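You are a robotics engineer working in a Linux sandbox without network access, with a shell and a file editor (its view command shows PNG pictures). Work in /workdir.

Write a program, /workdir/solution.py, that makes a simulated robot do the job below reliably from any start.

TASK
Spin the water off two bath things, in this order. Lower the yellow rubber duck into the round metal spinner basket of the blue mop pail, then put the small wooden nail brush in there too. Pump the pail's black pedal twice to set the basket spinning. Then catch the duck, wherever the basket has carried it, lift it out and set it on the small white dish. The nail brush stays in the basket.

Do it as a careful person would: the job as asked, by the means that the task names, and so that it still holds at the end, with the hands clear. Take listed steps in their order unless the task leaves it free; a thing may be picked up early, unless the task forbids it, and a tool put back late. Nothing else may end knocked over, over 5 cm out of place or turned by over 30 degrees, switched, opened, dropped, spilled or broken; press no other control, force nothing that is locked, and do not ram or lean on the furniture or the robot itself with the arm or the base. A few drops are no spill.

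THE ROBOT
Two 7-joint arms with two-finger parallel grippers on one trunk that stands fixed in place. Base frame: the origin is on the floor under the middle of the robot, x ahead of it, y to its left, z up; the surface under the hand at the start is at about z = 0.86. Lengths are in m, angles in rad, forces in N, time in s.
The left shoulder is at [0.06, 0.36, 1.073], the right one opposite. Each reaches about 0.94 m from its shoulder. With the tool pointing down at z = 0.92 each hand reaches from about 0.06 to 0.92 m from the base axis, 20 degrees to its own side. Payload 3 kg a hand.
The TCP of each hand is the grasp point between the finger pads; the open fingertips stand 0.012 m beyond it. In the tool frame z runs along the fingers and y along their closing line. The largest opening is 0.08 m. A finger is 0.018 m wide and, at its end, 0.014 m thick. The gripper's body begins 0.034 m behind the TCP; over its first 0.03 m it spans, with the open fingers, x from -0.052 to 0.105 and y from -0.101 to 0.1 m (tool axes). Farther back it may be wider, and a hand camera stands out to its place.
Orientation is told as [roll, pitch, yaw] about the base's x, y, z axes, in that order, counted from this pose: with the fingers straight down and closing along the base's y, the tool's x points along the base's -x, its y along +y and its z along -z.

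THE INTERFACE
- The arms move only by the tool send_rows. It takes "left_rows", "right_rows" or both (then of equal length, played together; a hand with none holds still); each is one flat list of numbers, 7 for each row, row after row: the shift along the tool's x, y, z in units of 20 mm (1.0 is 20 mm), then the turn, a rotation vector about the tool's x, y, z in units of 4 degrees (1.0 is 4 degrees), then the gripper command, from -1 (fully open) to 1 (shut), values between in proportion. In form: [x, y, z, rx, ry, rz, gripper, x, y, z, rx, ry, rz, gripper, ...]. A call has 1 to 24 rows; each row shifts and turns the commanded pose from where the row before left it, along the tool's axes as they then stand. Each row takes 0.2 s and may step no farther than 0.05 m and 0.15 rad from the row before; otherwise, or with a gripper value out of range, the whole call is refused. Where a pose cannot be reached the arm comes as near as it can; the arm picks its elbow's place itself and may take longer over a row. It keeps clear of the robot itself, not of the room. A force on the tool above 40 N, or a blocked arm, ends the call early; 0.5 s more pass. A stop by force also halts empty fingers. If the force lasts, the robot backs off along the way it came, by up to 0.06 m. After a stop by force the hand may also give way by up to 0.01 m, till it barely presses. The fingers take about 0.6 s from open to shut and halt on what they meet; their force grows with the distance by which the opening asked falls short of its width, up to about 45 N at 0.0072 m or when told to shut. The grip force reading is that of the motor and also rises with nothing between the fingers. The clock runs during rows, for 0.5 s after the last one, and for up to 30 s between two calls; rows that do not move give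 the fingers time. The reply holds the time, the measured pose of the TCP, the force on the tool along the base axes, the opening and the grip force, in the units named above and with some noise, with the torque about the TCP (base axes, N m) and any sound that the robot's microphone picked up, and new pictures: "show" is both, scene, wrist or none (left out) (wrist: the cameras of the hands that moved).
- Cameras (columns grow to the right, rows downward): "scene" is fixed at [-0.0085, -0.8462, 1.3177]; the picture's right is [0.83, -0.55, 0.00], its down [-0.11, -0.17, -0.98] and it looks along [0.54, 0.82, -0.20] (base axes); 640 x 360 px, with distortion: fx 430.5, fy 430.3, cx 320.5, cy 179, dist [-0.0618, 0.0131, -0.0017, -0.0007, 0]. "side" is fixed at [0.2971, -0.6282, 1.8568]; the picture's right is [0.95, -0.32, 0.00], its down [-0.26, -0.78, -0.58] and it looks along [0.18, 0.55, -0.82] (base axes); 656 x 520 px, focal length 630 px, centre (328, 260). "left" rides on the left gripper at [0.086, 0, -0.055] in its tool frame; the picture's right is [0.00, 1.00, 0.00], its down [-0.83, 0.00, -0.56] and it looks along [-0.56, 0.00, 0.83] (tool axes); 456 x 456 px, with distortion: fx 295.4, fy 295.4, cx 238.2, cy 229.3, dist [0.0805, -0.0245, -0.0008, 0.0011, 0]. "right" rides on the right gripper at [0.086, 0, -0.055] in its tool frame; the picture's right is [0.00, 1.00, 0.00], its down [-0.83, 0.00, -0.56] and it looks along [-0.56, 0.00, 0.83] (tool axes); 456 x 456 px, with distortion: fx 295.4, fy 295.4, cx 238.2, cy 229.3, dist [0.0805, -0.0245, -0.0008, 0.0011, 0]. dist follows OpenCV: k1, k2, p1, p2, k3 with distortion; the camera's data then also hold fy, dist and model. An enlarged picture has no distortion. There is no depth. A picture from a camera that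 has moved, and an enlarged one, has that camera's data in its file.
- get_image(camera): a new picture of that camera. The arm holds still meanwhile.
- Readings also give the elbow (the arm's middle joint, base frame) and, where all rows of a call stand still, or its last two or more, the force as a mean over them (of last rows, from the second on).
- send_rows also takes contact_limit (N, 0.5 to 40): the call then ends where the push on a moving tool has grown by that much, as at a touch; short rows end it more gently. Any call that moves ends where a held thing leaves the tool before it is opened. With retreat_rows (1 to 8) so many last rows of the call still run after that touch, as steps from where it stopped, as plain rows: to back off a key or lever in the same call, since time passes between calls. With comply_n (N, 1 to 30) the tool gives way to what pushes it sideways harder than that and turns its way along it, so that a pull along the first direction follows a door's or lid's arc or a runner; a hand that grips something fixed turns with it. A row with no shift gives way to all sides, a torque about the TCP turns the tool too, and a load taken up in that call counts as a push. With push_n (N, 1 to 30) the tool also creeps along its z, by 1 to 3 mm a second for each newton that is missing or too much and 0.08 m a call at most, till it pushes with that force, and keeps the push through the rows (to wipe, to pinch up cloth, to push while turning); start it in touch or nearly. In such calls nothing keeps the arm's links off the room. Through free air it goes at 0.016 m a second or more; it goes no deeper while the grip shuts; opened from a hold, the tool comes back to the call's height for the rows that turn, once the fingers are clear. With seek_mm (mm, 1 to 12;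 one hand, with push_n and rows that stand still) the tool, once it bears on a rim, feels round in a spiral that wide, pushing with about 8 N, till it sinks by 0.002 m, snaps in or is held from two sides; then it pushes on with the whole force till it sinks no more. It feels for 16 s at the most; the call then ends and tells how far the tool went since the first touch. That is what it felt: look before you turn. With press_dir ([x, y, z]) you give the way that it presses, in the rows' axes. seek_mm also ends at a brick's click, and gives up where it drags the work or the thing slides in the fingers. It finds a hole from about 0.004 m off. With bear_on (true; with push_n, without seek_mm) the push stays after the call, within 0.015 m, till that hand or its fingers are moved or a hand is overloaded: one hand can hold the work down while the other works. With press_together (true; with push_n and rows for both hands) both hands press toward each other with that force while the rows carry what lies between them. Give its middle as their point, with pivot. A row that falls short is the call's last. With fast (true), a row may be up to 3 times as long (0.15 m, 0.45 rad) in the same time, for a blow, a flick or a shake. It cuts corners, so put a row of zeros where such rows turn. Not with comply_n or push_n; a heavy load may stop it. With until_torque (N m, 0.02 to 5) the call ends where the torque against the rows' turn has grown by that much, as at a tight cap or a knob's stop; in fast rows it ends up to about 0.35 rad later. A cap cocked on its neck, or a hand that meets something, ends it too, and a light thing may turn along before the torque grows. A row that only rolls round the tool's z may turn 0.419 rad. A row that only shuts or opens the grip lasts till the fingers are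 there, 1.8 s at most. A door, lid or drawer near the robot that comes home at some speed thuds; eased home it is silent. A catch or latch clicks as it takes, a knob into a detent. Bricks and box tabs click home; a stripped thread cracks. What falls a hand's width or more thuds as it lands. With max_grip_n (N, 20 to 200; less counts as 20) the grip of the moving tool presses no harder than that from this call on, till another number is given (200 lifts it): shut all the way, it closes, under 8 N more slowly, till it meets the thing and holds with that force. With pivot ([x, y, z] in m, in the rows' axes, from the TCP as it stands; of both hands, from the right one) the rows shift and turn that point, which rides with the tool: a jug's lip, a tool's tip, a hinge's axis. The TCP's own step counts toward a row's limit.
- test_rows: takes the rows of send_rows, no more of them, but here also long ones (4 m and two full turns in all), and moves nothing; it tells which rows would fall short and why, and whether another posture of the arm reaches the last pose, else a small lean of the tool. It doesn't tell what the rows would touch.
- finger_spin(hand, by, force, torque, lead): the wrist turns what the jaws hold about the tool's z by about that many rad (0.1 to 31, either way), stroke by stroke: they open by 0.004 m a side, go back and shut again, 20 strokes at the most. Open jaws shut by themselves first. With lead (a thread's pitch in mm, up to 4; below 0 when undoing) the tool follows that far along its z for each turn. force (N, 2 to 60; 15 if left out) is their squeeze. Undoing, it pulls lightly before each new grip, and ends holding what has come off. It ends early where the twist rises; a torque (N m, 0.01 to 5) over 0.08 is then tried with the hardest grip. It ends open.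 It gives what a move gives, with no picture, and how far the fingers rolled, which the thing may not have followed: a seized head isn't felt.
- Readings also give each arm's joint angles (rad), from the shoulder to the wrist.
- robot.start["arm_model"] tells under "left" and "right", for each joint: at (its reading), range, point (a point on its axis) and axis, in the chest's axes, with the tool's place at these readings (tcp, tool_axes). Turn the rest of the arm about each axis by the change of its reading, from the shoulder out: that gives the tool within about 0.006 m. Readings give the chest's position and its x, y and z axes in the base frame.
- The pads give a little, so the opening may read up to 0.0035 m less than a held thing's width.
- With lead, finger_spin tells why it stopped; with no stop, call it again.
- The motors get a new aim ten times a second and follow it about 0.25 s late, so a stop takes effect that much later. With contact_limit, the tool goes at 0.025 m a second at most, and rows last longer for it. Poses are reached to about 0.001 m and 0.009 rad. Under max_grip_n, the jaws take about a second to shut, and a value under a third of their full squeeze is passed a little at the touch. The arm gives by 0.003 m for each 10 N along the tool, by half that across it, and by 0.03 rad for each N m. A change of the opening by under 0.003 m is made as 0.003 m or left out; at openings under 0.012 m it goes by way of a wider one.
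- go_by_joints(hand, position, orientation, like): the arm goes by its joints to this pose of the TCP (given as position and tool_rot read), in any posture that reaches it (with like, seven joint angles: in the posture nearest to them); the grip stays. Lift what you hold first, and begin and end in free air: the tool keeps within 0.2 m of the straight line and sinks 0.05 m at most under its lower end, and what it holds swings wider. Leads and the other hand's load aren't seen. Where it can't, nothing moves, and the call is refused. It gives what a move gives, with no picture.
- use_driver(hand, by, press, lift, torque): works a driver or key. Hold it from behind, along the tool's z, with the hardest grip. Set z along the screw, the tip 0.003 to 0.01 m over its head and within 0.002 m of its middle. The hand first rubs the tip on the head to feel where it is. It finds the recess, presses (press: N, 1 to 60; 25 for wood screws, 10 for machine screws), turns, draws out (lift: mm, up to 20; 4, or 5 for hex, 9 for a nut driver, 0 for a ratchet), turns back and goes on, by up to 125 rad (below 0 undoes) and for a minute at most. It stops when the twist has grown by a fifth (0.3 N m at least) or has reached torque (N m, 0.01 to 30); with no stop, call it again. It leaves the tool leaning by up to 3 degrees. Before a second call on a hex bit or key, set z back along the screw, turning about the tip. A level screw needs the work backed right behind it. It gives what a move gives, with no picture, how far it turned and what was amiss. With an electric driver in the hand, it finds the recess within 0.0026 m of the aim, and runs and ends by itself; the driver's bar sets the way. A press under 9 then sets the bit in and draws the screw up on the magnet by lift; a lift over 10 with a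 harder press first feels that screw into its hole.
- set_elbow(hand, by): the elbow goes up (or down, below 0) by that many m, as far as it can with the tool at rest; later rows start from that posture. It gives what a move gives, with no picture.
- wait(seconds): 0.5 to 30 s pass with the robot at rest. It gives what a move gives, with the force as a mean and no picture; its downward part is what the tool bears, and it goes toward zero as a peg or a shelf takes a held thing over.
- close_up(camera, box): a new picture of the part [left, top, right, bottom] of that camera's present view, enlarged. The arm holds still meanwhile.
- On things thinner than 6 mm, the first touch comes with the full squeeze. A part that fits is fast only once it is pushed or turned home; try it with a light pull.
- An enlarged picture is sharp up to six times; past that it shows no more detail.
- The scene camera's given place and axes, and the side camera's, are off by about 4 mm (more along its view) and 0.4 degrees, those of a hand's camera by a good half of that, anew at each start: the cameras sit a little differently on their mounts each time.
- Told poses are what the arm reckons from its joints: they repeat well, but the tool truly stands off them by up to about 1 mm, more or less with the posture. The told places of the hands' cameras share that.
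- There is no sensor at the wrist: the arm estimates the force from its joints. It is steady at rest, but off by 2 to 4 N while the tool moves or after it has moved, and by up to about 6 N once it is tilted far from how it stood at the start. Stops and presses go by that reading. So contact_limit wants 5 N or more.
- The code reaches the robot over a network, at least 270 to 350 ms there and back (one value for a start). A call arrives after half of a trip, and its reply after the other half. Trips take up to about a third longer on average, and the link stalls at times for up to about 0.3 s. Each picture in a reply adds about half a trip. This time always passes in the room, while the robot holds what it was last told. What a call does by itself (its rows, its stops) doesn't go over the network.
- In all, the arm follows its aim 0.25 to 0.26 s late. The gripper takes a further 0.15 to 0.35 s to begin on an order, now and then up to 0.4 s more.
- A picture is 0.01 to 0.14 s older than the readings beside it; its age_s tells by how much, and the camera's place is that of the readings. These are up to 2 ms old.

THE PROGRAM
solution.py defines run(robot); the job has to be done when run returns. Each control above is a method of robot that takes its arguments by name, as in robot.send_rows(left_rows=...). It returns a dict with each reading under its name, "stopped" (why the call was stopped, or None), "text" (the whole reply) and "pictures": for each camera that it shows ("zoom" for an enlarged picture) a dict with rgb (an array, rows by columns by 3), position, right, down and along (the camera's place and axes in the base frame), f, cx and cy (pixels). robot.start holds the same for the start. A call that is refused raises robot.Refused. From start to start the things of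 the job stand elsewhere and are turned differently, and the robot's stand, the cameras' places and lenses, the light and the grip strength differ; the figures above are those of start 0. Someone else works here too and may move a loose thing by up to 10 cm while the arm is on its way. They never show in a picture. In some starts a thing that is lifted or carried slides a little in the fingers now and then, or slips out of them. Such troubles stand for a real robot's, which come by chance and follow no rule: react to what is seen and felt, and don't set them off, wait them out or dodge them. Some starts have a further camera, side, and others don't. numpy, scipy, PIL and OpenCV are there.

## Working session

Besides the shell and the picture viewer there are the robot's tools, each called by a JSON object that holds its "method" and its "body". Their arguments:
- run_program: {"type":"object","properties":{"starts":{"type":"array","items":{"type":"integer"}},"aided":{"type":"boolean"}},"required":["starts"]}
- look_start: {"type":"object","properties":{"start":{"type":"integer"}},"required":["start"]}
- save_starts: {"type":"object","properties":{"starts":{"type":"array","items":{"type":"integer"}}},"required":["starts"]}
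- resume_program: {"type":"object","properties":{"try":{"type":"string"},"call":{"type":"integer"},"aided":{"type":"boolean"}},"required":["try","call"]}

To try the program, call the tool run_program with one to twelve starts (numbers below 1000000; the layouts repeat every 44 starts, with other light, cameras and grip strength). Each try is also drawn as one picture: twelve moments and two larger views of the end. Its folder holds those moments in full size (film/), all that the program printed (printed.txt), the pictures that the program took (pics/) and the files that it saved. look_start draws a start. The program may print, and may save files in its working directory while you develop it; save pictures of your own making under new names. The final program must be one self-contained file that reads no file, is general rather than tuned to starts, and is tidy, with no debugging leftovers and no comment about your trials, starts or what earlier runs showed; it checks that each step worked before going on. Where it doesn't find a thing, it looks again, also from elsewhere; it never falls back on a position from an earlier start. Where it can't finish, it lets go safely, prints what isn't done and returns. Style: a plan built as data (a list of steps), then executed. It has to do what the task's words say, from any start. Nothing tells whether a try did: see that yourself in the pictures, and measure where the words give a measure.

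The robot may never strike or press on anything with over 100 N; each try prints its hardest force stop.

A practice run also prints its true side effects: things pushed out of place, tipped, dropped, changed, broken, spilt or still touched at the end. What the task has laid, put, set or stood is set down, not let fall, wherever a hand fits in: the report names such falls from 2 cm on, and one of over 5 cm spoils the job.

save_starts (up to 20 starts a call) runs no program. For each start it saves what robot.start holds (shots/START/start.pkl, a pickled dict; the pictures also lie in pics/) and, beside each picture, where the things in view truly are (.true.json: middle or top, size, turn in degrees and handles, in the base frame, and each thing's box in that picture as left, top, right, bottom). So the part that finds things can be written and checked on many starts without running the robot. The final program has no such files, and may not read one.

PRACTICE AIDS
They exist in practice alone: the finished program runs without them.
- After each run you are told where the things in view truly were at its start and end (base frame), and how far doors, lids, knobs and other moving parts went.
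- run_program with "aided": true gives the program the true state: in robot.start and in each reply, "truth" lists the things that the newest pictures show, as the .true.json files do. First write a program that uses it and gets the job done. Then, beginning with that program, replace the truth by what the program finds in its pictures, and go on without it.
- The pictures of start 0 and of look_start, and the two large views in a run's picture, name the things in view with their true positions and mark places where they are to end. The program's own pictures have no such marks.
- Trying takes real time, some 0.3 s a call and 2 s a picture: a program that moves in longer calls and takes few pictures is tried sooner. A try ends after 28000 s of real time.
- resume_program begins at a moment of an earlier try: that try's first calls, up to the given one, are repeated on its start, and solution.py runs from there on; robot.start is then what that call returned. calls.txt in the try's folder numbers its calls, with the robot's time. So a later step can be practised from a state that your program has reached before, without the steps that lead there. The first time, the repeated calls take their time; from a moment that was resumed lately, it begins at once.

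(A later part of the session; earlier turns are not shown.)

```bash
cd /workdir && cat src/e_arm.py src/d_scene.py
```

```text
# -------------------------------------------------------------------------------- arms

# Balls that cover a finger and the hand, in the tool's frame.
FINGER = np.vstack([
    [0, 0.007, 0.004, 0.009], [0, 0.009, -0.009, 0.011], [0, 0.013, -0.023, 0.013],
    *(balls([x, 0.019, -0.01], [x, 0.026, -0.029], 0.005, 3) for x in (-0.01, 0.01))])
PALM = np.vstack([balls([x, -0.093, -0.042], [x, 0.093, -0.042], 0.008, 11) for x in (-0.01, 0.01)])
HAND = np.vstack([
    PALM, *(balls([x, -0.088, -0.06], [x, 0.088, -0.06], 0.013, 7) for x in (-0.016, 0.016)),
    balls([0, -0.072, -0.09], [0, 0.072, -0.09], 0.028, 5),
    balls([0.05, 0, -0.075], [0.09, 0, -0.065], 0.022, 3),
    balls([-0.037, -0.012, -0.062], [-0.037, 0.012, -0.062], 0.018, 2),
    balls([0, 0, -0.135], [0, 0, -0.25], 0.05, 3)])
# Balls along the forearm: distance back from the wrist, offset toward the other arm, radius.
FOREARM = np.array([[0, 0, 0.068], [0, 0.07, 0.078], [0.07, 0.085, 0.073], [0.14, 0.07, 0.08],
                    [0.2, 0.02, 0.095], [0.28, 0, 0.1], [0.36, 0, 0.105]])
FINGERS_DOWN = np.diag([-1, 1, -1])


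class Arm:
    """One arm: what it can reach, the room it takes, and its moves."""

    UPPER, FORE, ELBOW_OFFSET = 0.3266, 0.3928, np.radians(12.1)
    MAX_SPAN, MIN_RADIUS, MAX_TWIST = 0.705, 0.26, 2.62
    SWAY = 0.3      # how far the elbow strays to either side of its highest place

    def __init__(self, robot, side):
        self.robot, self.side = robot, side
        self.sign = 1 if side == "left" else -1
        start = robot.start
        shoulder = start["arm_model"][side]["point"][1]
        self.shoulder = start["chest position"] + np.dot(shoulder, start["chest axes"])
        self.camera = Camera()
        self.read(start)
        self.opening = WIDE_OPEN

    def forearm(self, poses, sway=0.0):
        """Where the wrist is, the direction back along the forearm, and the wrist's hinge."""
        along = axis(poses, 2)
        hub = origin(poses) - 0.207 * along
        wrist = hub - 0.088 * unit((hub - self.shoulder) * FLAT)
        for _ in range(2):
            span, chord = length(wrist - self.shoulder)[..., None], unit(wrist - self.shoulder)
            cosine = (span ** 2 + self.FORE ** 2 - self.UPPER ** 2) / (2 * span * self.FORE)
            slope = np.arccos(np.clip(cosine, -1, 1)) + self.ELBOW_OFFSET
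            level = unit(np.cross(chord, UP))
            across = level * np.cos(sway) + np.cross(chord, level) * np.sin(sway)
            back = np.cross(across, chord) * np.sin(slope) - chord * np.cos(slope)
            hinge = unit(np.cross(back, along))
            hinge *= np.where(dot(hinge, across) < 0, -1, 1)[..., None]
            wrist = hub - 0.088 * np.cross(hinge, along)
        return wrist, back, hinge

    def span(self, poses):
        return length(self.forearm(poses)[0] - self.shoulder)

    def twist(self, poses):
        """How far the last joint stands from the middle of its range."""
        hinge = self.forearm(poses)[2]
        angle = np.arctan2(dot(hinge, axis(poses, 0)), -dot(hinge, axis(poses, 1)))
        return wrap(angle + self.sign * np.pi / 4)

    def strain(self, poses):
        """A cost for awkward poses; infinite for those out of reach."""
        span, twist = self.span(poses), abs(self.twist(poses))
        outward = unit((origin(poses) - self.shoulder) * FLAT)
        lean = axis(poses, 2) * FLAT
        other_lean = lean - outward * np.maximum(dot(lean, outward), 0)[..., None]
        cost = 0.6 * ramp(span, 0.67, self.MAX_SPAN) + 2 * ramp(span, 0.36, 0.25) + 0.05 * twist
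        cost += length(lean) + 2 * dot(other_lean, other_lean)
        # With the wrist straight, the forearm may roll any way.
        cost += 2 * ramp(length(np.cross(self.forearm(poses)[1], axis(poses, 2))), 0.35, 0.1)
        swing = self.sign * bearing(outward)
        cost += only((span > 0.25) & (span < self.MAX_SPAN) & (twist < self.MAX_TWIST))
        cost += only((length(lean) < 0.66) & (length(other_lean) < 0.6))
        cost += only((swing > -1.2) & (swing < 1.7))
        return cost + only(apart(origin(poses), self.shoulder) > self.MIN_RADIUS)

    def eased(self, poses):
        """The poses, with the fingers swung outward where the arm would else be too short."""
        hinge = np.cross(unit((origin(poses) - self.shoulder) * FLAT), UP)
        for _ in range(3):
            lean = np.clip((self.span(poses) - self.MAX_SPAN) / 0.2, 0, 0.4)
            poses = moved_to(turn(hinge, lean) @ poses, origin(poses))
        return poses

    def bulk(self, poses, openings):
        """Centres and radii of balls that cover the fingers, the hand and the forearm."""
        parts = [(placed(poses, HAND[:, :3]), HAND)]
        for side in (-1, 1):
            jaws = shift(side * axis(poses, 1) * openings[..., None] / 2) @ poses
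            parts.append((placed(jaws, FINGER[:, :3] * [1, side, 1]), FINGER))
        for sway in (-self.SWAY, 0.0, self.SWAY):
            wrist, back, hinge = (vector[..., None, :] for vector in self.forearm(poses, sway))
            centres = wrist + back * FOREARM[:, :1] + self.sign * hinge * FOREARM[:, 1:2]
            parts.append((centres, FOREARM))
        return (np.concatenate([centres for centres, _ in parts], axis=-2),
                np.concatenate([part[:, -1] for _, part in parts]))

    def read(self, reply):
        self.reply = reply
        self.pose = shift(np.array(reply[self.side + "_position"]))
        told = Rotation.from_euler("xyz", reply[self.side + "_tool_rot"])
        self.pose[:3, :3] = told.as_matrix() @ FINGERS_DOWN
        self.width = reply[self.side + "_grip_width"]

    @property
    def holding(self):
        force = self.reply[self.side + "_grip_force"]
        return self.opening == 0 and self.width > 0.025 and force > 6

    def view(self, overview=False):
        """The hand camera's picture from the last reply."""
        picture = self.reply.get("pictures", {}).get(self.side)
        if picture is None:
            picture = self.robot.get_image(camera=self.side)["pictures"][self.side]
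        return self.camera.view(picture, self.width, overview)

    def follow(self, poses, speed=0.22, rest=0, **options):
        """Plays rows through the poses and rests for some rows; tells if the tool got there."""
        grip, rows, waypoints = 1 - 2 * self.opening / WIDE_OPEN, [], []
        here = self.pose
        for there in poses:
            spin = Rotation.from_matrix(here[:3, :3].T @ there[:3, :3]).as_rotvec()
            step = origin(there) - origin(here)
            count = int(max(length(step) / (0.2 * speed), length(spin) / 0.14) + 0.999) or 1
            for _ in range(count):
                change = np.r_[step @ here[:3, :3] / 0.02, spin / np.radians(4)] / count
                rows.append([*change, grip])
                here = shift(step / count) @ here @ turn(spin / count)
                waypoints.append(here)
        rows += [[0] * 6 + [grip]] * rest
        waypoints += [here] * rest
        for first in range(0, len(rows), 24):
            last = min(first + 24, len(rows))
            call = {**options, self.side + "_rows": np.ravel(rows[first:last]).tolist()}
            if last < len(rows):
                call.pop("show", None)
            self.read(self.robot.send_rows(**call))
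            miss = np.linalg.inv(self.pose) @ waypoints[last - 1]
            askew = Rotation.from_matrix(miss[:3, :3]).magnitude()
            if self.reply["stopped"] or length(origin(miss)) > 0.025 or askew > 0.15:
                return False
        return True

    def move(self, poses, **options):
        if not self.follow(poses, **options):
            raise Setback(self.reply["stopped"] or f"the {self.side} arm fell short")

    def set_fingers(self, opening, **options):
        self.opening = opening
        self.move([], rest=7 if opening == 0 else 5, **options)

    def swung(self, pose, positions):
        """The pose taken to other positions, with the last joint left as it is."""
        angles = bearing(positions - self.shoulder) - bearing(origin(pose) - self.shoulder)
        return moved_to(turn(UP, angles) @ pose, positions)

    def route(self, start, goal):
        """Poses from the start to the goal that keep the last joint within its range."""
        def split(pose):
            hinge = np.cross(axis(pose, 2), UP)
            lean = unit(hinge) * np.arccos(np.clip(-pose[2, 2], -1, 1))
            heading = bearing(-axis(turn(-lean) @ pose, 0))
            twist = wrap(heading - bearing(origin(pose) - self.shoulder) + self.sign * np.pi / 4)
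            return np.r_[origin(pose), lean, twist - self.sign * np.pi / 4]

        first, last = split(start), split(self.eased(goal))
        count = int(max(length((last - first)[:3]) / 0.04, length((last - first)[3:]) / 0.12)) + 1
        mix = np.linspace(first, last, count + 1)[1:]
        spokes = (mix[:, :3] - self.shoulder) * FLAT
        detour = unit(spokes) * np.maximum(self.MIN_RADIUS - length(spokes), 0)[:, None]
        tools = turn(mix[:, 3:6]) @ tool_pose(bearing(spokes) + mix[:, 6])
        return self.eased(shift(mix[:, :3] + detour) @ tools)

    def travel(self, goal):
        self.move(self.route(self.pose, goal), rest=2)

    def raise_elbow(self):
        """Gives the arm the posture that its room is reckoned for."""
        self.read(self.robot.set_elbow(hand=self.side, by=0.3))

    @property
    def berth(self):
        """Where the hand waits while the other one works."""
        outward = self.sign * np.pi / 4
        spot = at_height(self.shoulder + 0.36 * axis(turn(UP, outward), 0), TRAVEL_HEIGHT + 0.06)
        return moved_to(tool_pose(outward), spot)

    def park(self):
        if length(origin(self.berth) - origin(self.pose)) > 0.01:
            self.travel(self.berth)

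    def untangle(self):
        """Rows can't bring back a wrist that has flipped over; a move by joints can."""
        roll, bend = self.reply[self.side + "_joint angles"][4:6]
        if abs(roll) > 2 or bend < 0.1:
            angles = Rotation.from_matrix(self.berth[:3, :3] @ FINGERS_DOWN).as_euler("xyz")
            self.read(self.robot.go_by_joints(
                hand=self.side, position=origin(self.berth).tolist(), orientation=angles.tolist(),
                like=list(self.robot.start[self.side + "_joint angles"])))


# ------------------------------------------------------------------------------- scene

class Counter:
    """The counter's front edge, and how high the other things on it stand."""

    CELL = 0.01
    LEVELS = 9      # what stands higher than so many cells counts as high as the pail
    CORNER = np.array([-0.1, -1.15, COUNTER])

    def __init__(self):
        self.cells = self.CORNER + self.CELL * np.moveaxis(np.mgrid[:135, :230, :1], 0, -1)[:, :, 0]
        self.levels = np.full(self.cells.shape[:2], self.LEVELS)
        self.seen = np.zeros(self.levels.shape, bool)
        self.clean = self.seen.copy()   # seen bare from so near that small things show
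        self.inward, self.edge, self.field = AHEAD, 0.0, None

    def depth(self, points):
        """How far the points lie behind the front edge."""
        return points @ self.inward - self.edge

    def carve(self, view):
        """Nothing stands in the way of a ray that ends on bare counter."""
        bare = view.sample("bare", self.cells)
        self.seen |= np.isfinite(bare)
        self.clean |= (bare > 0.9) & (length(self.cells - view.eye) < 0.52)
        for level in reversed(range(self.LEVELS)):
            clear = view.sample("bare", self.cells + UP * level * self.CELL) > 0.9
            self.levels[clear & (self.levels > level)] = level
        self.revise()

    def clear(self, centre, radius):
        """Takes a thing of the job out of the map."""
        under = apart(self.cells, centre) < radius
        self.levels[under], self.clean[under] = 0, True
        self.revise()

    def revise(self):
        """The counter runs along the longest straight border of its bare top."""
        self.field = None
        top = ndimage.binary_opening(self.levels == 0, np.ones((7, 7)))
        border = self.cells[top & ndimage.binary_dilation(self.seen & (self.levels > 0))]
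        if len(border):
            inwards = ring(1.0, 0.0, 360)[abs(wrap(around(360))) < 1.2]
            lines = ((inwards @ border.T + 2) / self.CELL).astype(int)
            votes = [np.convolve(np.bincount(line), [1, 2, 1]).max() for line in lines]
            self.inward = inwards[np.argmax(votes)]
            depths = self.cells[self.seen | top] @ self.inward
            order = np.argsort(depths)
            self.edge = depths[order][np.argmin(np.cumsum(top[self.seen | top][order] - 0.1))]

    def room(self, points):
        """Distance from the points to whatever else stands on the counter."""
        if self.field is None:
            tall = (PAIL_RIM - COUNTER) / self.CELL
            levels = np.where(self.levels < self.LEVELS, self.levels, tall)
            levels[(self.depth(self.cells) < 0.04) | (self.levels < 2)] = 0
            free = np.arange(36) >= levels[..., None]
            self.field = ndimage.distance_transform_edt(free) * self.CELL
        index = np.moveaxis(points - self.CORNER, -1, 0) / self.CELL
        return ndimage.map_coordinates(self.field, index, order=1, mode="nearest") - self.CELL / 2

    def free_spots(self):
        """Places on bare counter with room for a thing."""
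        roomy = ndimage.distance_transform_edt(self.clean) * self.CELL > 0.045
        spots = self.cells[::3, ::3][roomy[::3, ::3]]
        return spots[(self.depth(spots) > 0.07) & (self.depth(spots) < 0.25)]

    def lookouts(self, centre):
        """Places along the front of the counter, to both sides of the centre."""
        middle = centre * FLAT + (0.14 - self.depth(centre)) * self.inward + UP * COUNTER
        return middle + np.outer([-0.45, -0.25, 0.0, 0.25, 0.5, 0.7], np.cross(UP, self.inward))


class Scene:
    """Where the things of the job are, and how to find them in views."""

    SLACK_IN_HAND = (0.0015, 0.001, 0.0005, 0.03, 0.04, 0.15)
    SLACK_PROPPED = (0.01, 0.01, 0.004, 0.15, 0.15, 0.2)

    def __init__(self):
        self.counter = Counter()
        self.poses = {}

    def note(self, name, pose):
        if name == "pail":
            pose = moved_to(pose, at_height(origin(pose), COUNTER))
        self.poses[name] = pose
        self.counter.clear(self.spot(name), SHAPES[name].radius + 0.02)

    @contextmanager
    def supposing(self, name, pose):
        before, self.poses[name] = self.poses[name], pose
        yield
        self.poses[name] = before

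    def spot(self, name):
        return SHAPES[name].centre(self.poses[name])

    def in_pail(self, point):
        return apart(point, self.spot("pail")) < PAIL_MOUTH

    def credit(self, point):
        """The things of a job lie together; what looks like one of them far off counts for less."""
        nearest = min((apart(point, origin(pose)) for pose in self.poses.values()), default=0.0)
        return 1 - 0.5 * ramp(nearest, 0.5, 0.7)

    def floor_under(self, shape, point):
        if shape not in (DUCK, BRUSH):
            return COUNTER
        if self.in_pail(point):
            return BASKET_FLOOR
        on_dish = "dish" in self.poses and apart(point, self.spot("dish")) < 0.03
        return DISH_FLOOR if on_dish else COUNTER

    def behind_pail(self, eye, points):
        """Which points the pail or its basket hides from the eye."""
        if "pail" not in self.poses:
            return np.zeros((eye - points).shape[:-1], bool)
        centre, rays = self.spot("pail"), eye - points

        def rising_to(height):
            rise = (height - points[..., 2:]) / np.maximum(rays[..., 2:], 1e-3)
            return points + rays * np.clip(rise, 0, 1)

        run = (rising_to(PAIL_RIM) - points) * FLAT
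        share = np.clip(dot(centre - points, run) / (dot(run, run) + 1e-9), 0, 1)
        wall = PAIL_FOOT + (PAIL_RADIUS - PAIL_FOOT) * share + 0.003
        from_outside = apart(points + share[..., None] * run, centre) < wall
        by_basket = apart(rising_to(BASKET_RIM), centre) > BASKET_RADIUS - 0.003
        by_basket &= points[..., 2] < BASKET_RIM - 0.005
        from_inside = by_basket | (apart(points + run, centre) > PAIL_MOUTH - 0.003)
        return np.where(apart(points, centre) < PAIL_FOOT - 0.01, from_inside, from_outside)

    def outlines(self, shape, pose, views):
        """The unhidden pieces of a shape's outline, as view, colour, points and normals."""
        for view in views:
            eye = view.eye
            for colour, points, normals in shape.outline(pose, eye):
                hidden = self.behind_pail(eye, points) & (shape is not PAIL)
                for name in self.poses.keys() & {"duck", "brush"}:
                    if SHAPES[name] is not shape and apart(self.spot(name), origin(pose)) < 0.15:
                        hidden |= SHAPES[name].hides(self.poses[name], eye, points)
                if not hidden.all():
                    yield view, colour, points[~hidden], normals[~hidden]

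    def contrast(self, shape, pose, views, offsets=np.zeros((1, 3)), width=0.002):
        """How much more of its colour lies inside the outline than outside, for each offset."""
        total, count = np.zeros((2, len(offsets)))
        for view, colour, points, normals in self.outlines(shape, pose, views):
            across = normals * max(width, 2.5 * view.pixel_size(origin(pose)))
            points = points + offsets[:, None]
            drop = view.sample(colour, points - across) - view.sample(colour, points + across)
            total += np.nansum(drop, axis=1)
            count += np.isfinite(drop).sum(axis=1)
        return shape.weight * self.credit(origin(pose)) * total / (count + 10)

    def refine(self, shape, pose, views, slack=None, frame=None):
        """Draws the outline onto the nearest edges, within the slack in the frame's axes."""
        frame = shift(origin(pose)) if frame is None else frame
        pivot, axes, drift = origin(frame), frame[:3, :3], np.zeros(6)
        # A seventh unknown takes up how much light and blur swell or shrink the outline.
        firmness = 1 / np.r_[slack or shape.slack, 0.002]
        for reach in (0.008, 0.006, 0.004, 0.003):
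            rows, misses = [np.diag(firmness)], [-firmness * np.r_[drift, 0]]
            steps = np.linspace(-reach, reach, 17)
            for view, colour, points, normals in self.outlines(shape, pose, views):
                pixel = view.pixel_size(origin(pose))
                lines = points[:, None] + normals[:, None] * steps[:, None]
                across = normals[:, None] * max(1.2 * pixel, steps[1] - steps[0])
                drop = view.sample(colour, lines - across) - view.sample(colour, lines + across)
                seen = np.isfinite(drop).all(axis=1)
                drop, points, normals = np.maximum(drop[seen], 0), points[seen], normals[seen]
                votes = (drop * (1 - 0.5 * (steps / reach) ** 2)) ** 4 + 1e-12
                miss = votes @ steps / votes.sum(axis=1)
                doubt = np.hypot(1, 2.5 * miss / reach) * (0.002 + 2 * pixel)
                trust = ramp(drop.max(axis=1), 0.05, 0.3) / doubt
                moments = np.cross(points - pivot, normals)
                levers = np.c_[normals @ axes, moments @ axes, np.ones(len(miss))]
                rows.append(levers * trust[:, None])
                misses.append(miss * trust)
            change = np.linalg.lstsq(np.vstack(rows), np.concatenate(misses), rcond=None)[0][:6]
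            drift += change
            pose = shift(pivot + axes @ change[:3]) @ turn(axes @ change[3:]) @ shift(-pivot) @ pose
        return Fit(self.contrast(shape, pose, views)[0], pose)

    def slide(self, shape, pose, views):
        """The best of the poses that lie a few steps beside this one."""
        steps = np.arange(-5, 6) * shape.step
        offsets = np.c_[tuple(combinations(steps, steps, [0.0]))]
        scores = self.contrast(shape, pose, views, offsets, shape.step)
        return Fit(scores.max(), shift(offsets[scores.argmax()]) @ pose)

    def track(self, name, views):
        """Fits a resting thing close to where it was last seen."""
        return self.best_near(SHAPES[name], [self.poses[name]], views)

    def track_in_hand(self, name, tool, view):
        """Fits a held thing; that it has sunk or swung in the fingers has to fit clearly better."""
        shape, held = SHAPES[name], np.linalg.inv(tool) @ self.poses[name]
        trials = []
        for swing, sink in zip(*combinations(np.arange(-2, 3) * 0.22, [0, 0.005, 0.01])):
            pose = tool @ turn(LEFT, swing) @ shift(sink * UP) @ held
            fit = self.refine(shape, pose, [view], self.SLACK_IN_HAND, tool)
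            trials.append(Fit(fit.score * (0.65 if swing else 0.75 if sink else 1), fit.pose))
        return best_of(trials)

    def leads(self, shape, views, centre, radius, floor):
        """The places around the centre where a patch of the shape's colour has about its size."""
        cell = 0.005
        height, inner, outer = shape.core
        span = np.arange(-radius - shape.radius, radius + shape.radius, cell)
        x, y = np.meshgrid(span, span, indexing="ij")
        points = np.stack([x + centre[0], y + centre[1], np.full(x.shape, floor + height)], axis=-1)
        layers = np.array([view.sample(next(iter(shape.patches)), points) for view in views])
        possible = np.hypot(x, y) < radius
        if shape is not PAIL:
            layers[np.array([self.behind_pail(view.eye, points) for view in views])] = np.nan
            depth = self.counter.depth(points)
            possible &= (depth > -0.12) & (depth < 0.4)
            possible &= self.in_pail(points) == (floor == BASKET_FLOOR)
        colour = np.nansum(layers, axis=0) / (np.isfinite(layers).sum(axis=0) + 0.3)
        size = int((shape.radius + 0.025) / cell)
        spread = np.hypot(*np.mgrid[-size:size + 1, -size:size + 1]) * cell
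        core = (spread >= inner) & (spread <= outer)
        margin = (spread > shape.radius) & (spread <= size * cell)
        merit = cv2.filter2D(colour, -1, core / core.sum() - 0.8 * margin / margin.sum()) * possible
        peaks = (merit == ndimage.maximum_filter(merit, 11)) & (merit > 0.08)
        return list(points[peaks][np.argsort(-merit[peaks])[:3]])

    def match(self, shape, views, lead):
        """Tries each way for the shape to rest near the lead."""
        floor = self.floor_under(shape, lead)
        poses = [shape.resting(*rest, yaw, lead, floor)
                 for rest in shape.rests for yaw in around(shape.yaws)]
        return self.best_near(shape, poses, views)

    def examine(self, shape, views, lead):
        """The same, but a loose thing may be propped on something, if that fits clearly better."""
        resting = self.match(shape, views, lead)
        if shape not in (DUCK, BRUSH):
            return resting
        floor, middle = self.floor_under(shape, lead) + 0.004, shift(shape.middle)
        tips = middle @ turn(ring(1.0, 0.0, 4), 0.45) @ np.linalg.inv(middle)
        poses = [shape.resting(*shape.rests[0], yaw, lead, floor) @ tip
                 for yaw in around(shape.yaws) for tip in tips]
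        propped = self.best_near(shape, poses, views, self.SLACK_PROPPED)
        return propped if 0.8 * propped.score > resting.score else resting

    def best_near(self, shape, poses, views, slack=None):
        trials = [self.slide(shape, pose, views) for pose in poses]
        trials.sort(key=lambda fit: -fit.score)
        return best_of(self.refine(shape, fit.pose, views, slack) for fit in trials[:5])

    def search(self, name, views, centre, radius):
        """The best fit of a thing around the centre, on the counter or in the basket."""
        shape = SHAPES[name]
        leads = self.leads(shape, views, centre, radius, COUNTER)
        if shape in (DUCK, BRUSH) and apart(centre, self.spot("pail")) < radius + BASKET_RADIUS:
            leads += self.leads(shape, views, self.spot("pail"), BASKET_RADIUS - 0.02, BASKET_FLOOR)
        return best_of(self.match(shape, views, lead) for lead in leads)

    def search_pedal(self, views):
        """The best fit of the pedal, as a pose at the pail's foot that points along it."""
        poses = shift(self.spot("pail")) @ turn(UP, around(120))
        rough = max(poses, key=lambda pose: self.contrast(PEDAL, pose, views, width=0.006)[0])
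        return self.refine(PEDAL, rough, views)
```

```bash
cd /workdir && cat src/a_geometry.py src/b_shapes.py src/c_views.py
```

```text
"""Spin the water off a rubber duck and a nail brush in the basket of a mop pail.

The job is the list PLAN at the end of this file. Things are found by fitting their outlines
to the pictures of the hand cameras, and every grip and set-down is picked from many
candidates by reach and free room. Lengths are in m and angles in rad; a pose is a 4 x 4
matrix in the base frame, and most helpers take whole stacks of poses.
"""
from contextlib import contextmanager
from dataclasses import dataclass
from functools import cached_property
from itertools import product
from typing import Callable

import cv2
import numpy as np
from scipy import ndimage
from scipy.optimize import least_squares
from scipy.spatial.distance import cdist
from scipy.spatial.transform import Rotation

AHEAD, LEFT, UP = np.eye(3)
FLAT = AHEAD + LEFT

COUNTER = 0.86
BASKET_FLOOR = COUNTER + 0.118
BASKET_RIM = COUNTER + 0.205
PAIL_RIM = COUNTER + 0.24
DISH_FLOOR = COUNTER + 0.004
TRAVEL_HEIGHT = PAIL_RIM + 0.09
LOW_CARRY = 0.045
BASKET_RADIUS = 0.098
PAIL_FOOT, PAIL_MOUTH, PAIL_RADIUS = 0.126, 0.133, 0.14
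PEDAL_PIVOT, PEDAL_TREAD = np.array([0.163, 0.0, 0.085]), np.array([0.088, 0.0, 0.007])
PEDAL_SLOPE, PEDAL_TRAVEL = np.radians([12, 42])
CAMERA_PLACE, CAMERA_SLANT = np.array([0.086, 0.0, -0.055]), np.radians(34)
WIDE_OPEN = 0.08


class Setback(Exception):
    """One attempt went wrong; the step looks again and repeats it."""


class Failure(Exception):
    """A step cannot be finished."""


# ---------------------------------------------------------------------------- geometry

def dot(a, b):
    return np.einsum("...i,...i", a, b)


def length(vectors):
    return np.sqrt(dot(vectors, vectors))


def unit(vectors):
    return vectors / np.maximum(length(vectors), 1e-9)[..., None]


def apart(a, b):
    """Distance between points as seen from above."""
    return length((a - b)[..., :2])


def at_height(points, height):
    return points * FLAT + UP * height


def bearing(vectors):
    return np.arctan2(vectors[..., 1], vectors[..., 0])


def wrap(angle):
    return (angle + np.pi) % (2 * np.pi) - np.pi


def ramp(value, zero, one):
    return np.clip((value - zero) / (one - zero), 0, 1)


def only(allowed):
    """A cost that rules out what isn't allowed."""
    return np.where(allowed, 0.0, np.inf)


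def around(count):
    return np.arange(count) * 2 * np.pi / count


def combinations(*options):
    """Every combination of the options, as one flat array for each of them."""
    return [grid.ravel() for grid in np.meshgrid(*options, indexing="ij")]


def ring(radius, height, count):
    angles = around(count)
    return np.c_[radius * np.cos(angles), radius * np.sin(angles), np.full(count, height)]


def shift(offsets):
    poses = np.tile(np.eye(4), np.shape(offsets)[:-1] + (1, 1))
    poses[..., :3, 3] = offsets
    return poses


def turn(axis, angle=1.0):
    vectors = np.asarray(axis) * np.asarray(angle)[..., None]
    poses = shift(np.zeros(vectors.shape))
    matrices = Rotation.from_rotvec(vectors.reshape(-1, 3)).as_matrix()
    poses[..., :3, :3] = matrices.reshape(vectors.shape + (3,))
    return poses


def origin(poses):
    return poses[..., :3, 3]


def axis(poses, index):
    return poses[..., :3, index]


def moved_to(poses, positions):
    return shift(positions - origin(poses)) @ poses


def placed(poses, points):
    """The points of a body, as they lie when the body has these poses."""
    return points @ np.swapaxes(poses[..., :3, :3], -1, -2) + poses[..., None, :3, 3]


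def tool_pose(heading, pitch=0.0, roll=0.0):
    """The hand with its camera toward heading; pitch swings the fingers back, roll aside."""
    return turn(UP, heading) @ turn(LEFT, pitch + np.pi) @ turn(AHEAD, roll)


def blob(centre, radii, box=(0, 0, 0), pitch=0.0):
    """Points on an ellipsoid or, given a box's half sizes, on that box rounded by it."""
    index = np.arange(300) + 0.5
    rise, swing = 1 - index / 150, index * np.pi * (3 - np.sqrt(5))
    width = np.sqrt(1 - rise ** 2)
    ball = np.c_[width * np.cos(swing), width * np.sin(swing), rise]
    return placed(shift(centre) @ turn(LEFT, pitch), ball * radii + np.sign(ball) * box)


def balls(start, end, radius, count):
    """A row of balls, each as x, y, z and radius."""
    return np.c_[np.linspace(start, end, count), np.full(count, radius)]


# ------------------------------------------------------------------------------ shapes

def silhouette(points, eye):
    """The corners of a convex part's outline, and the outward normal of each of its edges."""
    ahead = unit(points.mean(axis=0) - eye)
    right = unit(np.cross(ahead, [0.1, 0.9, 0.4]))
    local = (points - eye) @ np.c_[right, np.cross(ahead, right), ahead]
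    flat = 1000 * local[:, :2] / np.maximum(local[:, 2:], 0.005)
    corners = points[cv2.convexHull(flat.astype(np.float32), returnPoints=False)[:, 0]]
    return corners, unit(np.cross(np.roll(corners, -1, axis=0) - corners, corners - eye))


def in_silhouette(normals, eye, points, margin=0.0):
    """Which points the eye sees within a silhouette, widened by the margin."""
    return np.all((points - eye) @ normals.T < margin, axis=-1)


@dataclass(frozen=True, eq=False)
class Shape:
    """What a thing looks like, in its own frame."""
    patches: dict            # for each colour, the convex parts that have it
    core: tuple              # height and inner and outer radius of a ring of the first colour
    radius: float            # of the room that it takes on the counter
    yaws: int = 1            # how many turns about the vertical a search has to try
    step: float = 0.004      # spacing of outline points and of searched places
    weight: float = 1.0      # on the score of a fit; less where other things look alike
    tilt: float = 0.0        # how aslant it may be set down
    body: np.ndarray = None  # balls that stand for it when room is reckoned
    hull: np.ndarray = None  # points of which the lowest one meets the floor first
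    rests: tuple = ((0.0, 0.0),)     # roll and height of the frame for each way it can lie
    middle: tuple = (0.0, 0.0, 0.0)  # its centre of mass
    bounce: tuple = (0.0, 0.0, 0.0)  # how far it rolls on along its own axes, per height of a fall
    slack: tuple = (0.01, 0.01, 1e-4, 1e-3, 1e-3, 0.2)  # how far a fit may shift and turn it

    @property
    def parts(self):
        return [part for parts in self.patches.values() for part in parts]

    def centre(self, poses):
        return placed(poses, np.array([self.middle]))[..., 0, :]

    def resting(self, roll, height, yaw, centre, floor):
        """The pose in which it lies on a floor, with its centre of mass over the given one."""
        pose = shift(UP * (floor + height)) @ turn(UP, yaw) @ turn(AHEAD, roll)
        return shift((centre - self.centre(pose)) * FLAT) @ pose

    def settled(self, pose, floor):
        """How it comes to lie when it is let go in this pose."""
        rest = max(self.rests, key=lambda rest: pose[2, 1:3] @ [np.sin(rest[0]), np.cos(rest[0])])
        return self.resting(*rest, bearing(axis(pose, 0)), self.centre(pose), floor)

    def outline(self, pose, eye):
        """For each colour, points along its visible outline and their outward normals."""
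        for colour, parts in self.patches.items():
            hulls = [silhouette(placed(pose, part), eye) for part in parts]
            points, normals = [], []
            for corners, outward in hulls:
                edges = np.roll(corners, -1, axis=0) - corners
                spans = length(np.cross(edges, unit(corners - eye)))
                marks = np.arange(0, spans.sum() - 1e-6, self.step)
                edge = np.searchsorted(np.cumsum(spans), marks, side="right")
                share = (marks - np.cumsum(spans)[edge]) / spans[edge] + 1
                points.append(corners[edge] + share[:, None] * edges[edge])
                normals.append(outward[edge])
            points, normals = np.vstack(points), np.vstack(normals)
            inner = np.any([in_silhouette(outward, eye, points, -2e-4)
                            for _, outward in hulls], axis=0)
            yield colour, points[~inner], normals[~inner]

    def hides(self, pose, eye, points):
        within = [in_silhouette(silhouette(placed(pose, part), eye)[1], eye, points, 0.003)
                  for part in self.parts]
        return np.any(within, axis=0) & (length(points - eye) > length(origin(pose) - eye) - 0.02)


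HEAD_CENTRE = np.array([0.0162, 0.0, 0.0534])
DUCK_HEAD = blob(HEAD_CENTRE, 0.0217)
DUCK_BEAK = blob([0.0369, 0, 0.0508], [0.0067, 0.0143, 0.0045])
DUCK_BODY = np.maximum(blob([-0.0046, 0, 0.0199], [0.0354, 0.035, 0.0228]), [-1, -1, 0])
DUCK_TAIL = blob([-0.0228, 0, 0.0202], [0.0237, 0.03, 0.0164], pitch=0.68)
DUCK = Shape(
    patches={"yellow": [DUCK_HEAD, DUCK_BEAK, DUCK_BODY, DUCK_TAIL], "orange": [DUCK_BEAK]},
    core=(0.03, 0.0, 0.02), radius=0.046, yaws=24, middle=(0.0, 0.0, 0.03), tilt=0.25,
    rests=((0.0, 0.0), (1.57, 0.034), (-1.57, 0.034), (2.05, 0.044), (-2.05, 0.044)),
    hull=np.vstack([DUCK_BODY, DUCK_HEAD[::4]]), bounce=(0.9, 0.0, -3.0),
    body=np.vstack([np.r_[HEAD_CENTRE, 0.022],
                    balls([0.036, -0.007, 0.051], [0.036, 0.007, 0.051], 0.008, 2),
                    np.c_[ring(0.014, 0.021, 6) - 0.005 * AHEAD, np.full(6, 0.021)],
                    balls([-0.026, -0.01, 0.02], [-0.026, 0.01, 0.02], 0.017, 2)]))

BRUSH_BACK = blob([0, 0, 0.0065], [0.0124, 0.0124, 0.0051], box=[0.035, 0.0056, 0.0065])
BRUSH_CORNERS = np.column_stack(combinations([-0.04, 0.04], [-0.01, 0.01], [-0.01, 0.01]))
BRUSH = Shape(
    patches={"wood": [BRUSH_BACK]}, core=(0.024, 0.0, 0.014), radius=0.05, yaws=24, tilt=0.55,
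    rests=((0.0, 0.017), (np.pi / 2, 0.018), (np.pi, 0.017)),
    hull=blob([0, 0, 0], 0.002, box=[0.044, 0.014, 0.015]),
    body=np.vstack([balls([-0.031, 0, 0], [0.031, 0, 0], 0.018, 7),
                    np.c_[BRUSH_CORNERS, np.full(8, 0.008)]]))

DISH = Shape(
    patches={"white": [np.vstack([ring(0.052, 0.012, 60), ring(0.035, 0.0, 30)])]},
    core=(0.008, 0.0, 0.04), radius=0.052, weight=0.72)

PAIL_WALL = np.vstack([ring(PAIL_RADIUS, PAIL_RIM - COUNTER, 90), ring(PAIL_FOOT, 0.0, 90)])
PAIL = Shape(
    patches={"blue": [PAIL_WALL], "metal": [ring(0.1045, BASKET_RIM + 0.002 - COUNTER, 90)]},
    core=(PAIL_RIM - COUNTER, 0.125, PAIL_RADIUS), radius=0.15, step=0.008,
    slack=(0.01, 0.01, 0.004, 1e-3, 1e-3, 1e-3))

PEDAL_PLATE = blob([0.055, 0, 0.002], 0.003, box=[0.052, 0.031, 0.002])
PEDAL = Shape(
    patches={"black": [placed(shift(PEDAL_PIVOT) @ turn(LEFT, -PEDAL_SLOPE), PEDAL_PLATE)]},
    core=None, radius=0.065, middle=(0.215, 0.0, 0.095),
    slack=(0.003, 0.003, 1e-4, 1e-3, 1e-3, 0.2),
    body=np.vstack([balls([0.14, 0, z], [0.245, 0, z], 0.042, 4) for z in (0.03, 0.08)]))

SHAPES = {"pail": PAIL, "duck": DUCK, "brush": BRUSH, "dish": DISH, "pedal": PEDAL}


@dataclass
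class Fit:
    """A pose for a shape, and how well its outline then agrees with the pictures."""
    LIKELY, SURE, CLEAR = 0.12, 0.26, 0.4

    score: float = 0.0
    pose: np.ndarray = None

    @property
    def likely(self):
        return self.score > self.LIKELY

    @property
    def sure(self):
        return self.score > self.SURE


def best_of(fits):
    return max(fits, key=lambda fit: fit.score, default=Fit())


# ---------------------------------------------------------------------------- pictures

DISC = cv2.getStructuringElement(cv2.MORPH_ELLIPSE, (7, 7))


def grain(rgb):
    """How speckled the picture is at each pixel; the border of a plain surface stays sharp."""
    grey = cv2.GaussianBlur(rgb.mean(axis=2), (0, 0), 0.7) + 15
    high, low = (cv2.morphologyEx(grey, kind, DISC) for kind in (cv2.MORPH_CLOSE, cv2.MORPH_OPEN))
    return cv2.medianBlur(np.log(high / low), 5)


def mottle(rgb):
    """How much the picture varies all round each pixel; lines and edges don't count."""
    grey = np.log(cv2.GaussianBlur(rgb.mean(axis=2), (0, 0), 0.9) + 30)
    return cv2.blur(np.sqrt(np.maximum(cv2.cornerMinEigenVal(grey, 5), 0)), (3, 3))


def counter_look(rgb):
    """Colour, grain and mottle of the counter, the most mottled of the dull surfaces in view."""
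    smooth, mottled = cv2.blur(rgb, (9, 9)), mottle(rgb)
    even = cv2.erode(mottled, DISC, iterations=3)
    dull = (smooth.min(axis=2) >= 0.55 * smooth.max(axis=2)) & (smooth.mean(axis=2) > 30)
    chosen = dull & (even >= np.percentile(even[dull], 80))
    return np.median(np.dstack([smooth, grain(rgb), mottled])[chosen], axis=0)


def bare_counter(rgb, look):
    """The large patches that look like the counter's top."""
    balanced = (cv2.blur(rgb, (7, 7)) + 2) / look[:3]
    alike = (balanced.min(axis=2) > 0.72 * balanced.max(axis=2)) & (balanced.mean(axis=2) > 0.2)
    mask = cv2.medianBlur((alike & (mottle(rgb) > 0.35 * look[4])).astype(np.uint8), 7)
    plain = ndimage.binary_opening(grain(rgb) < 0.25 * look[3])
    mask[ndimage.binary_dilation(plain, iterations=3)] = 0
    mask = cv2.erode(cv2.morphologyEx(mask, cv2.MORPH_OPEN, DISC, iterations=2), DISC)
    _, labels, stats, _ = cv2.connectedComponentsWithStats(mask)
    return mask * (stats[labels, cv2.CC_STAT_AREA] > 1500)


def colour_maps(rgb, look):
    """For each colour of the job, how much each pixel has of it, from 0 to 1."""
    def within(quantity, *limits):
        return np.interp(quantity, limits, [0, 1, 1, 0])

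    balanced = (cv2.GaussianBlur(rgb, (0, 0), 0.8) + 2) / look[:3].astype(np.float32)
    hue, saturation, value = cv2.split(cv2.cvtColor(balanced, cv2.COLOR_RGB2HSV))
    speckle = grain(rgb) / look[3]
    brightness = np.sqrt(ramp(value, 0.08, 1.8))
    # Ratios of the channels tell wood from yellow in light and shade alike.
    red, warm = cv2.split(np.log(balanced[..., :2] / balanced[..., 1:]))
    tint = np.degrees(np.arctan2(red, warm))
    orange = ramp(red, 0.45, 0.75) * ramp(warm, 0.0, 0.3) * ramp(value, 0.1, 0.3)
    yellow = within(tint, -18, -8, 12, 22) * ramp(warm, 0.35, 1.4)
    wood = within(tint, 10, 18, 38, 50) * ramp(red + warm, 0.15, 0.45) * ramp(red, 0.9, 0.6)
    blue = within(hue, 180, 192, 215, 232) * ramp(saturation, 0.15, 0.5) * ramp(value, 0.02, 0.08)
    # The pedal is glossy: it looks dark, or grey and smooth where it mirrors a lamp.
    dark = ramp(cv2.morphologyEx(value, cv2.MORPH_CLOSE, DISC) ** 0.5, 1.1, 0.45)
    black = np.maximum(0.65 * dark, ramp(speckle, 0.6, 0.25) * ramp(value, 2.5, 1.2)) * (1 - blue)
    white = ramp(speckle, 0.52, 0.17) * ramp(value, 0.25, 0.8) * ramp(saturation, 0.35, 0.18)
    return {"yellow": np.maximum(yellow, orange) * brightness, "orange": orange,
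            "wood": wood * brightness, "blue": blue, "metal": (1 - blue) * ramp(value, 0.1, 0.4),
            "white": white, "black": black, "bare": bare_counter(rgb, look)}


class Camera:
    """One camera: how the counter looks to it, and how far it sits off its told place."""

    def __init__(self):
        self.mount = np.eye(4)
        self.looks, self.features, self.matches = [], [], []

    def view(self, picture, opening=None, overview=False):
        """Makes a view of a picture; an overview of the counter also teaches the camera."""
        rgb = picture["rgb"].astype(np.float32)
        if overview:
            self.looks.append(counter_look(rgb))
        view = View(picture, self, colour_maps(rgb, max(self.looks, key=lambda look: look[4])))
        if opening is not None:
            view.mask_fingers(opening)
            if overview:
                self.match(view, picture["rgb"])
                self.calibrate()
        return view

    def on_counter(self, told, rays, mount):
        """Where rays from the camera meet the counter."""
        pose = told @ mount
        eye, rays = origin(pose), rays @ pose[:3, :3].T
        return eye + rays * (COUNTER - eye[2]) / np.minimum(rays[:, 2:], -0.2)

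    def match(self, view, rgb):
        """Pairs specks of the counter in this view with the same specks in earlier ones."""
        grey, bare = cv2.cvtColor(rgb, cv2.COLOR_RGB2GRAY), (view.maps["bare"] > 0).astype(np.uint8)
        keys, marks = cv2.SIFT_create(contrastThreshold=0.02).detectAndCompute(grey, bare)
        if len(keys) < 20:
            return
        rays = view.rays(np.array([key.pt for key in keys]) - 0.25)
        for told, earlier_rays, earlier_marks in self.features[-6:]:
            nearest = cv2.BFMatcher().knnMatch(marks, earlier_marks, k=2)
            pairs = np.array([(best.queryIdx, best.trainIdx) for best, second in nearest
                              if best.distance < 0.78 * second.distance], int).reshape(-1, 2)
            here, there = rays[pairs[:, 0]], earlier_rays[pairs[:, 1]]
            spots = [1000 * self.on_counter(*seen, self.mount)[:, :2].copy()
                     for seen in ((view.told, here), (told, there))]
            close = np.flatnonzero(apart(*spots) < 20)
            if len(close) >= 20:
                _, alike = cv2.findHomography(spots[0][close], spots[1][close], cv2.RANSAC, 2.0)
                close = close[alike.ravel() > 0]
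            if len(close) >= 20:
                self.matches.append((view.told, here[close], told, there[close]))
        self.features.append((view.told, rays, marks))

    def calibrate(self):
        """Finds the mount that brings paired specks together; the arm itself errs a little too."""
        def mount(error):
            return shift(error[:3] * 0.0025) @ turn(error[3:] * 0.004)

        def residuals(error):
            guess, parts = mount(error), [error]
            for pair in self.matches:
                misses = self.on_counter(*pair[:2], guess) - self.on_counter(*pair[2:], guess)
                misses -= 0.9 * misses.mean(axis=0)
                parts.append(misses.ravel() * 1e4 / len(misses) ** 0.5)
            return np.concatenate(parts)

        if self.matches:
            self.mount = mount(least_squares(residuals, np.zeros(6), bounds=(-4, 4)).x)


class View:
    """One picture, as colour maps, and the place it was taken from."""

    def __init__(self, picture, camera, maps):
        self.camera = camera
        self.maps = {name: image.astype(np.float32) for name, image in maps.items()}
        left, _, right = np.linalg.svd(np.c_[picture["right"], picture["down"], picture["along"]])
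        self.told = shift(np.asarray(picture["position"]))
        self.told[:3, :3] = left @ right
        self.focus = np.array([picture["f"], picture.get("fy") or picture["f"]])
        self.centre = np.array([picture["cx"], picture["cy"]])
        distortion = picture.get("dist")
        self.distortion = np.zeros(5) if distortion is None else np.asarray(distortion, float)

    @property
    def eye(self):
        return origin(self.told @ self.camera.mount)

    def pixel_size(self, point):
        return length(point - self.eye) / self.focus[0]

    def rays(self, pixels):
        bent = (pixels - self.centre) / self.focus
        ideal = cv2.undistortPoints(bent[:, None], np.eye(3), self.distortion)
        return np.c_[ideal[:, 0], np.ones(len(pixels))]

    def pixels(self, local):
        """Column and row of points given in the camera's frame; far outside if out of view."""
        depth = np.maximum(local[..., 2], 1e-3)
        x, y = local[..., 0] / depth, local[..., 1] / depth
        k1, k2, p1, p2, k3 = self.distortion
        r2 = x * x + y * y
        gain = np.where(r2 < 1.6, 1 + r2 * (k1 + r2 * (k2 + r2 * k3)), 10)
        bent = np.stack([x * gain + 2 * p1 * x * y + p2 * (r2 + 2 * x * x),
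                         y * gain + 2 * p2 * x * y + p1 * (r2 + 2 * y * y)], axis=-1)
        return bent * self.focus + self.centre

    def sample(self, colour, points):
        """The colour's map at these points; not a number where the picture doesn't show them."""
        pixels = self.pixels(placed(np.linalg.inv(self.told @ self.camera.mount), points))
        index = [pixels[..., 1], pixels[..., 0]]
        return ndimage.map_coordinates(self.maps[colour], index, order=1, cval=np.nan)

    def mask_fingers(self, opening):
        along = np.array([-np.sin(CAMERA_SLANT), 0, np.cos(CAMERA_SLANT)])
        axes = np.c_[LEFT, np.cross(along, LEFT), along]
        profile = ((0, 0.013), (0.017, 0.013), (0, -0.034), (0.032, -0.034))
        mask = np.zeros(self.maps["blue"].shape, np.uint8)
        for side in (-1, 1):
            corners = [[x, side * (opening / 2 + y), z]
                       for x in (-0.011, 0.011) for y, z in profile]
            pixels = self.pixels((corners - CAMERA_PLACE) @ axes)
            cv2.fillConvexPoly(mask, cv2.convexHull(pixels.astype(np.int32)), 1)
        mask = cv2.dilate(mask, np.ones((17, 17), np.uint8)) > 0
        for image in self.maps.values():
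            image[mask] = np.nan
```

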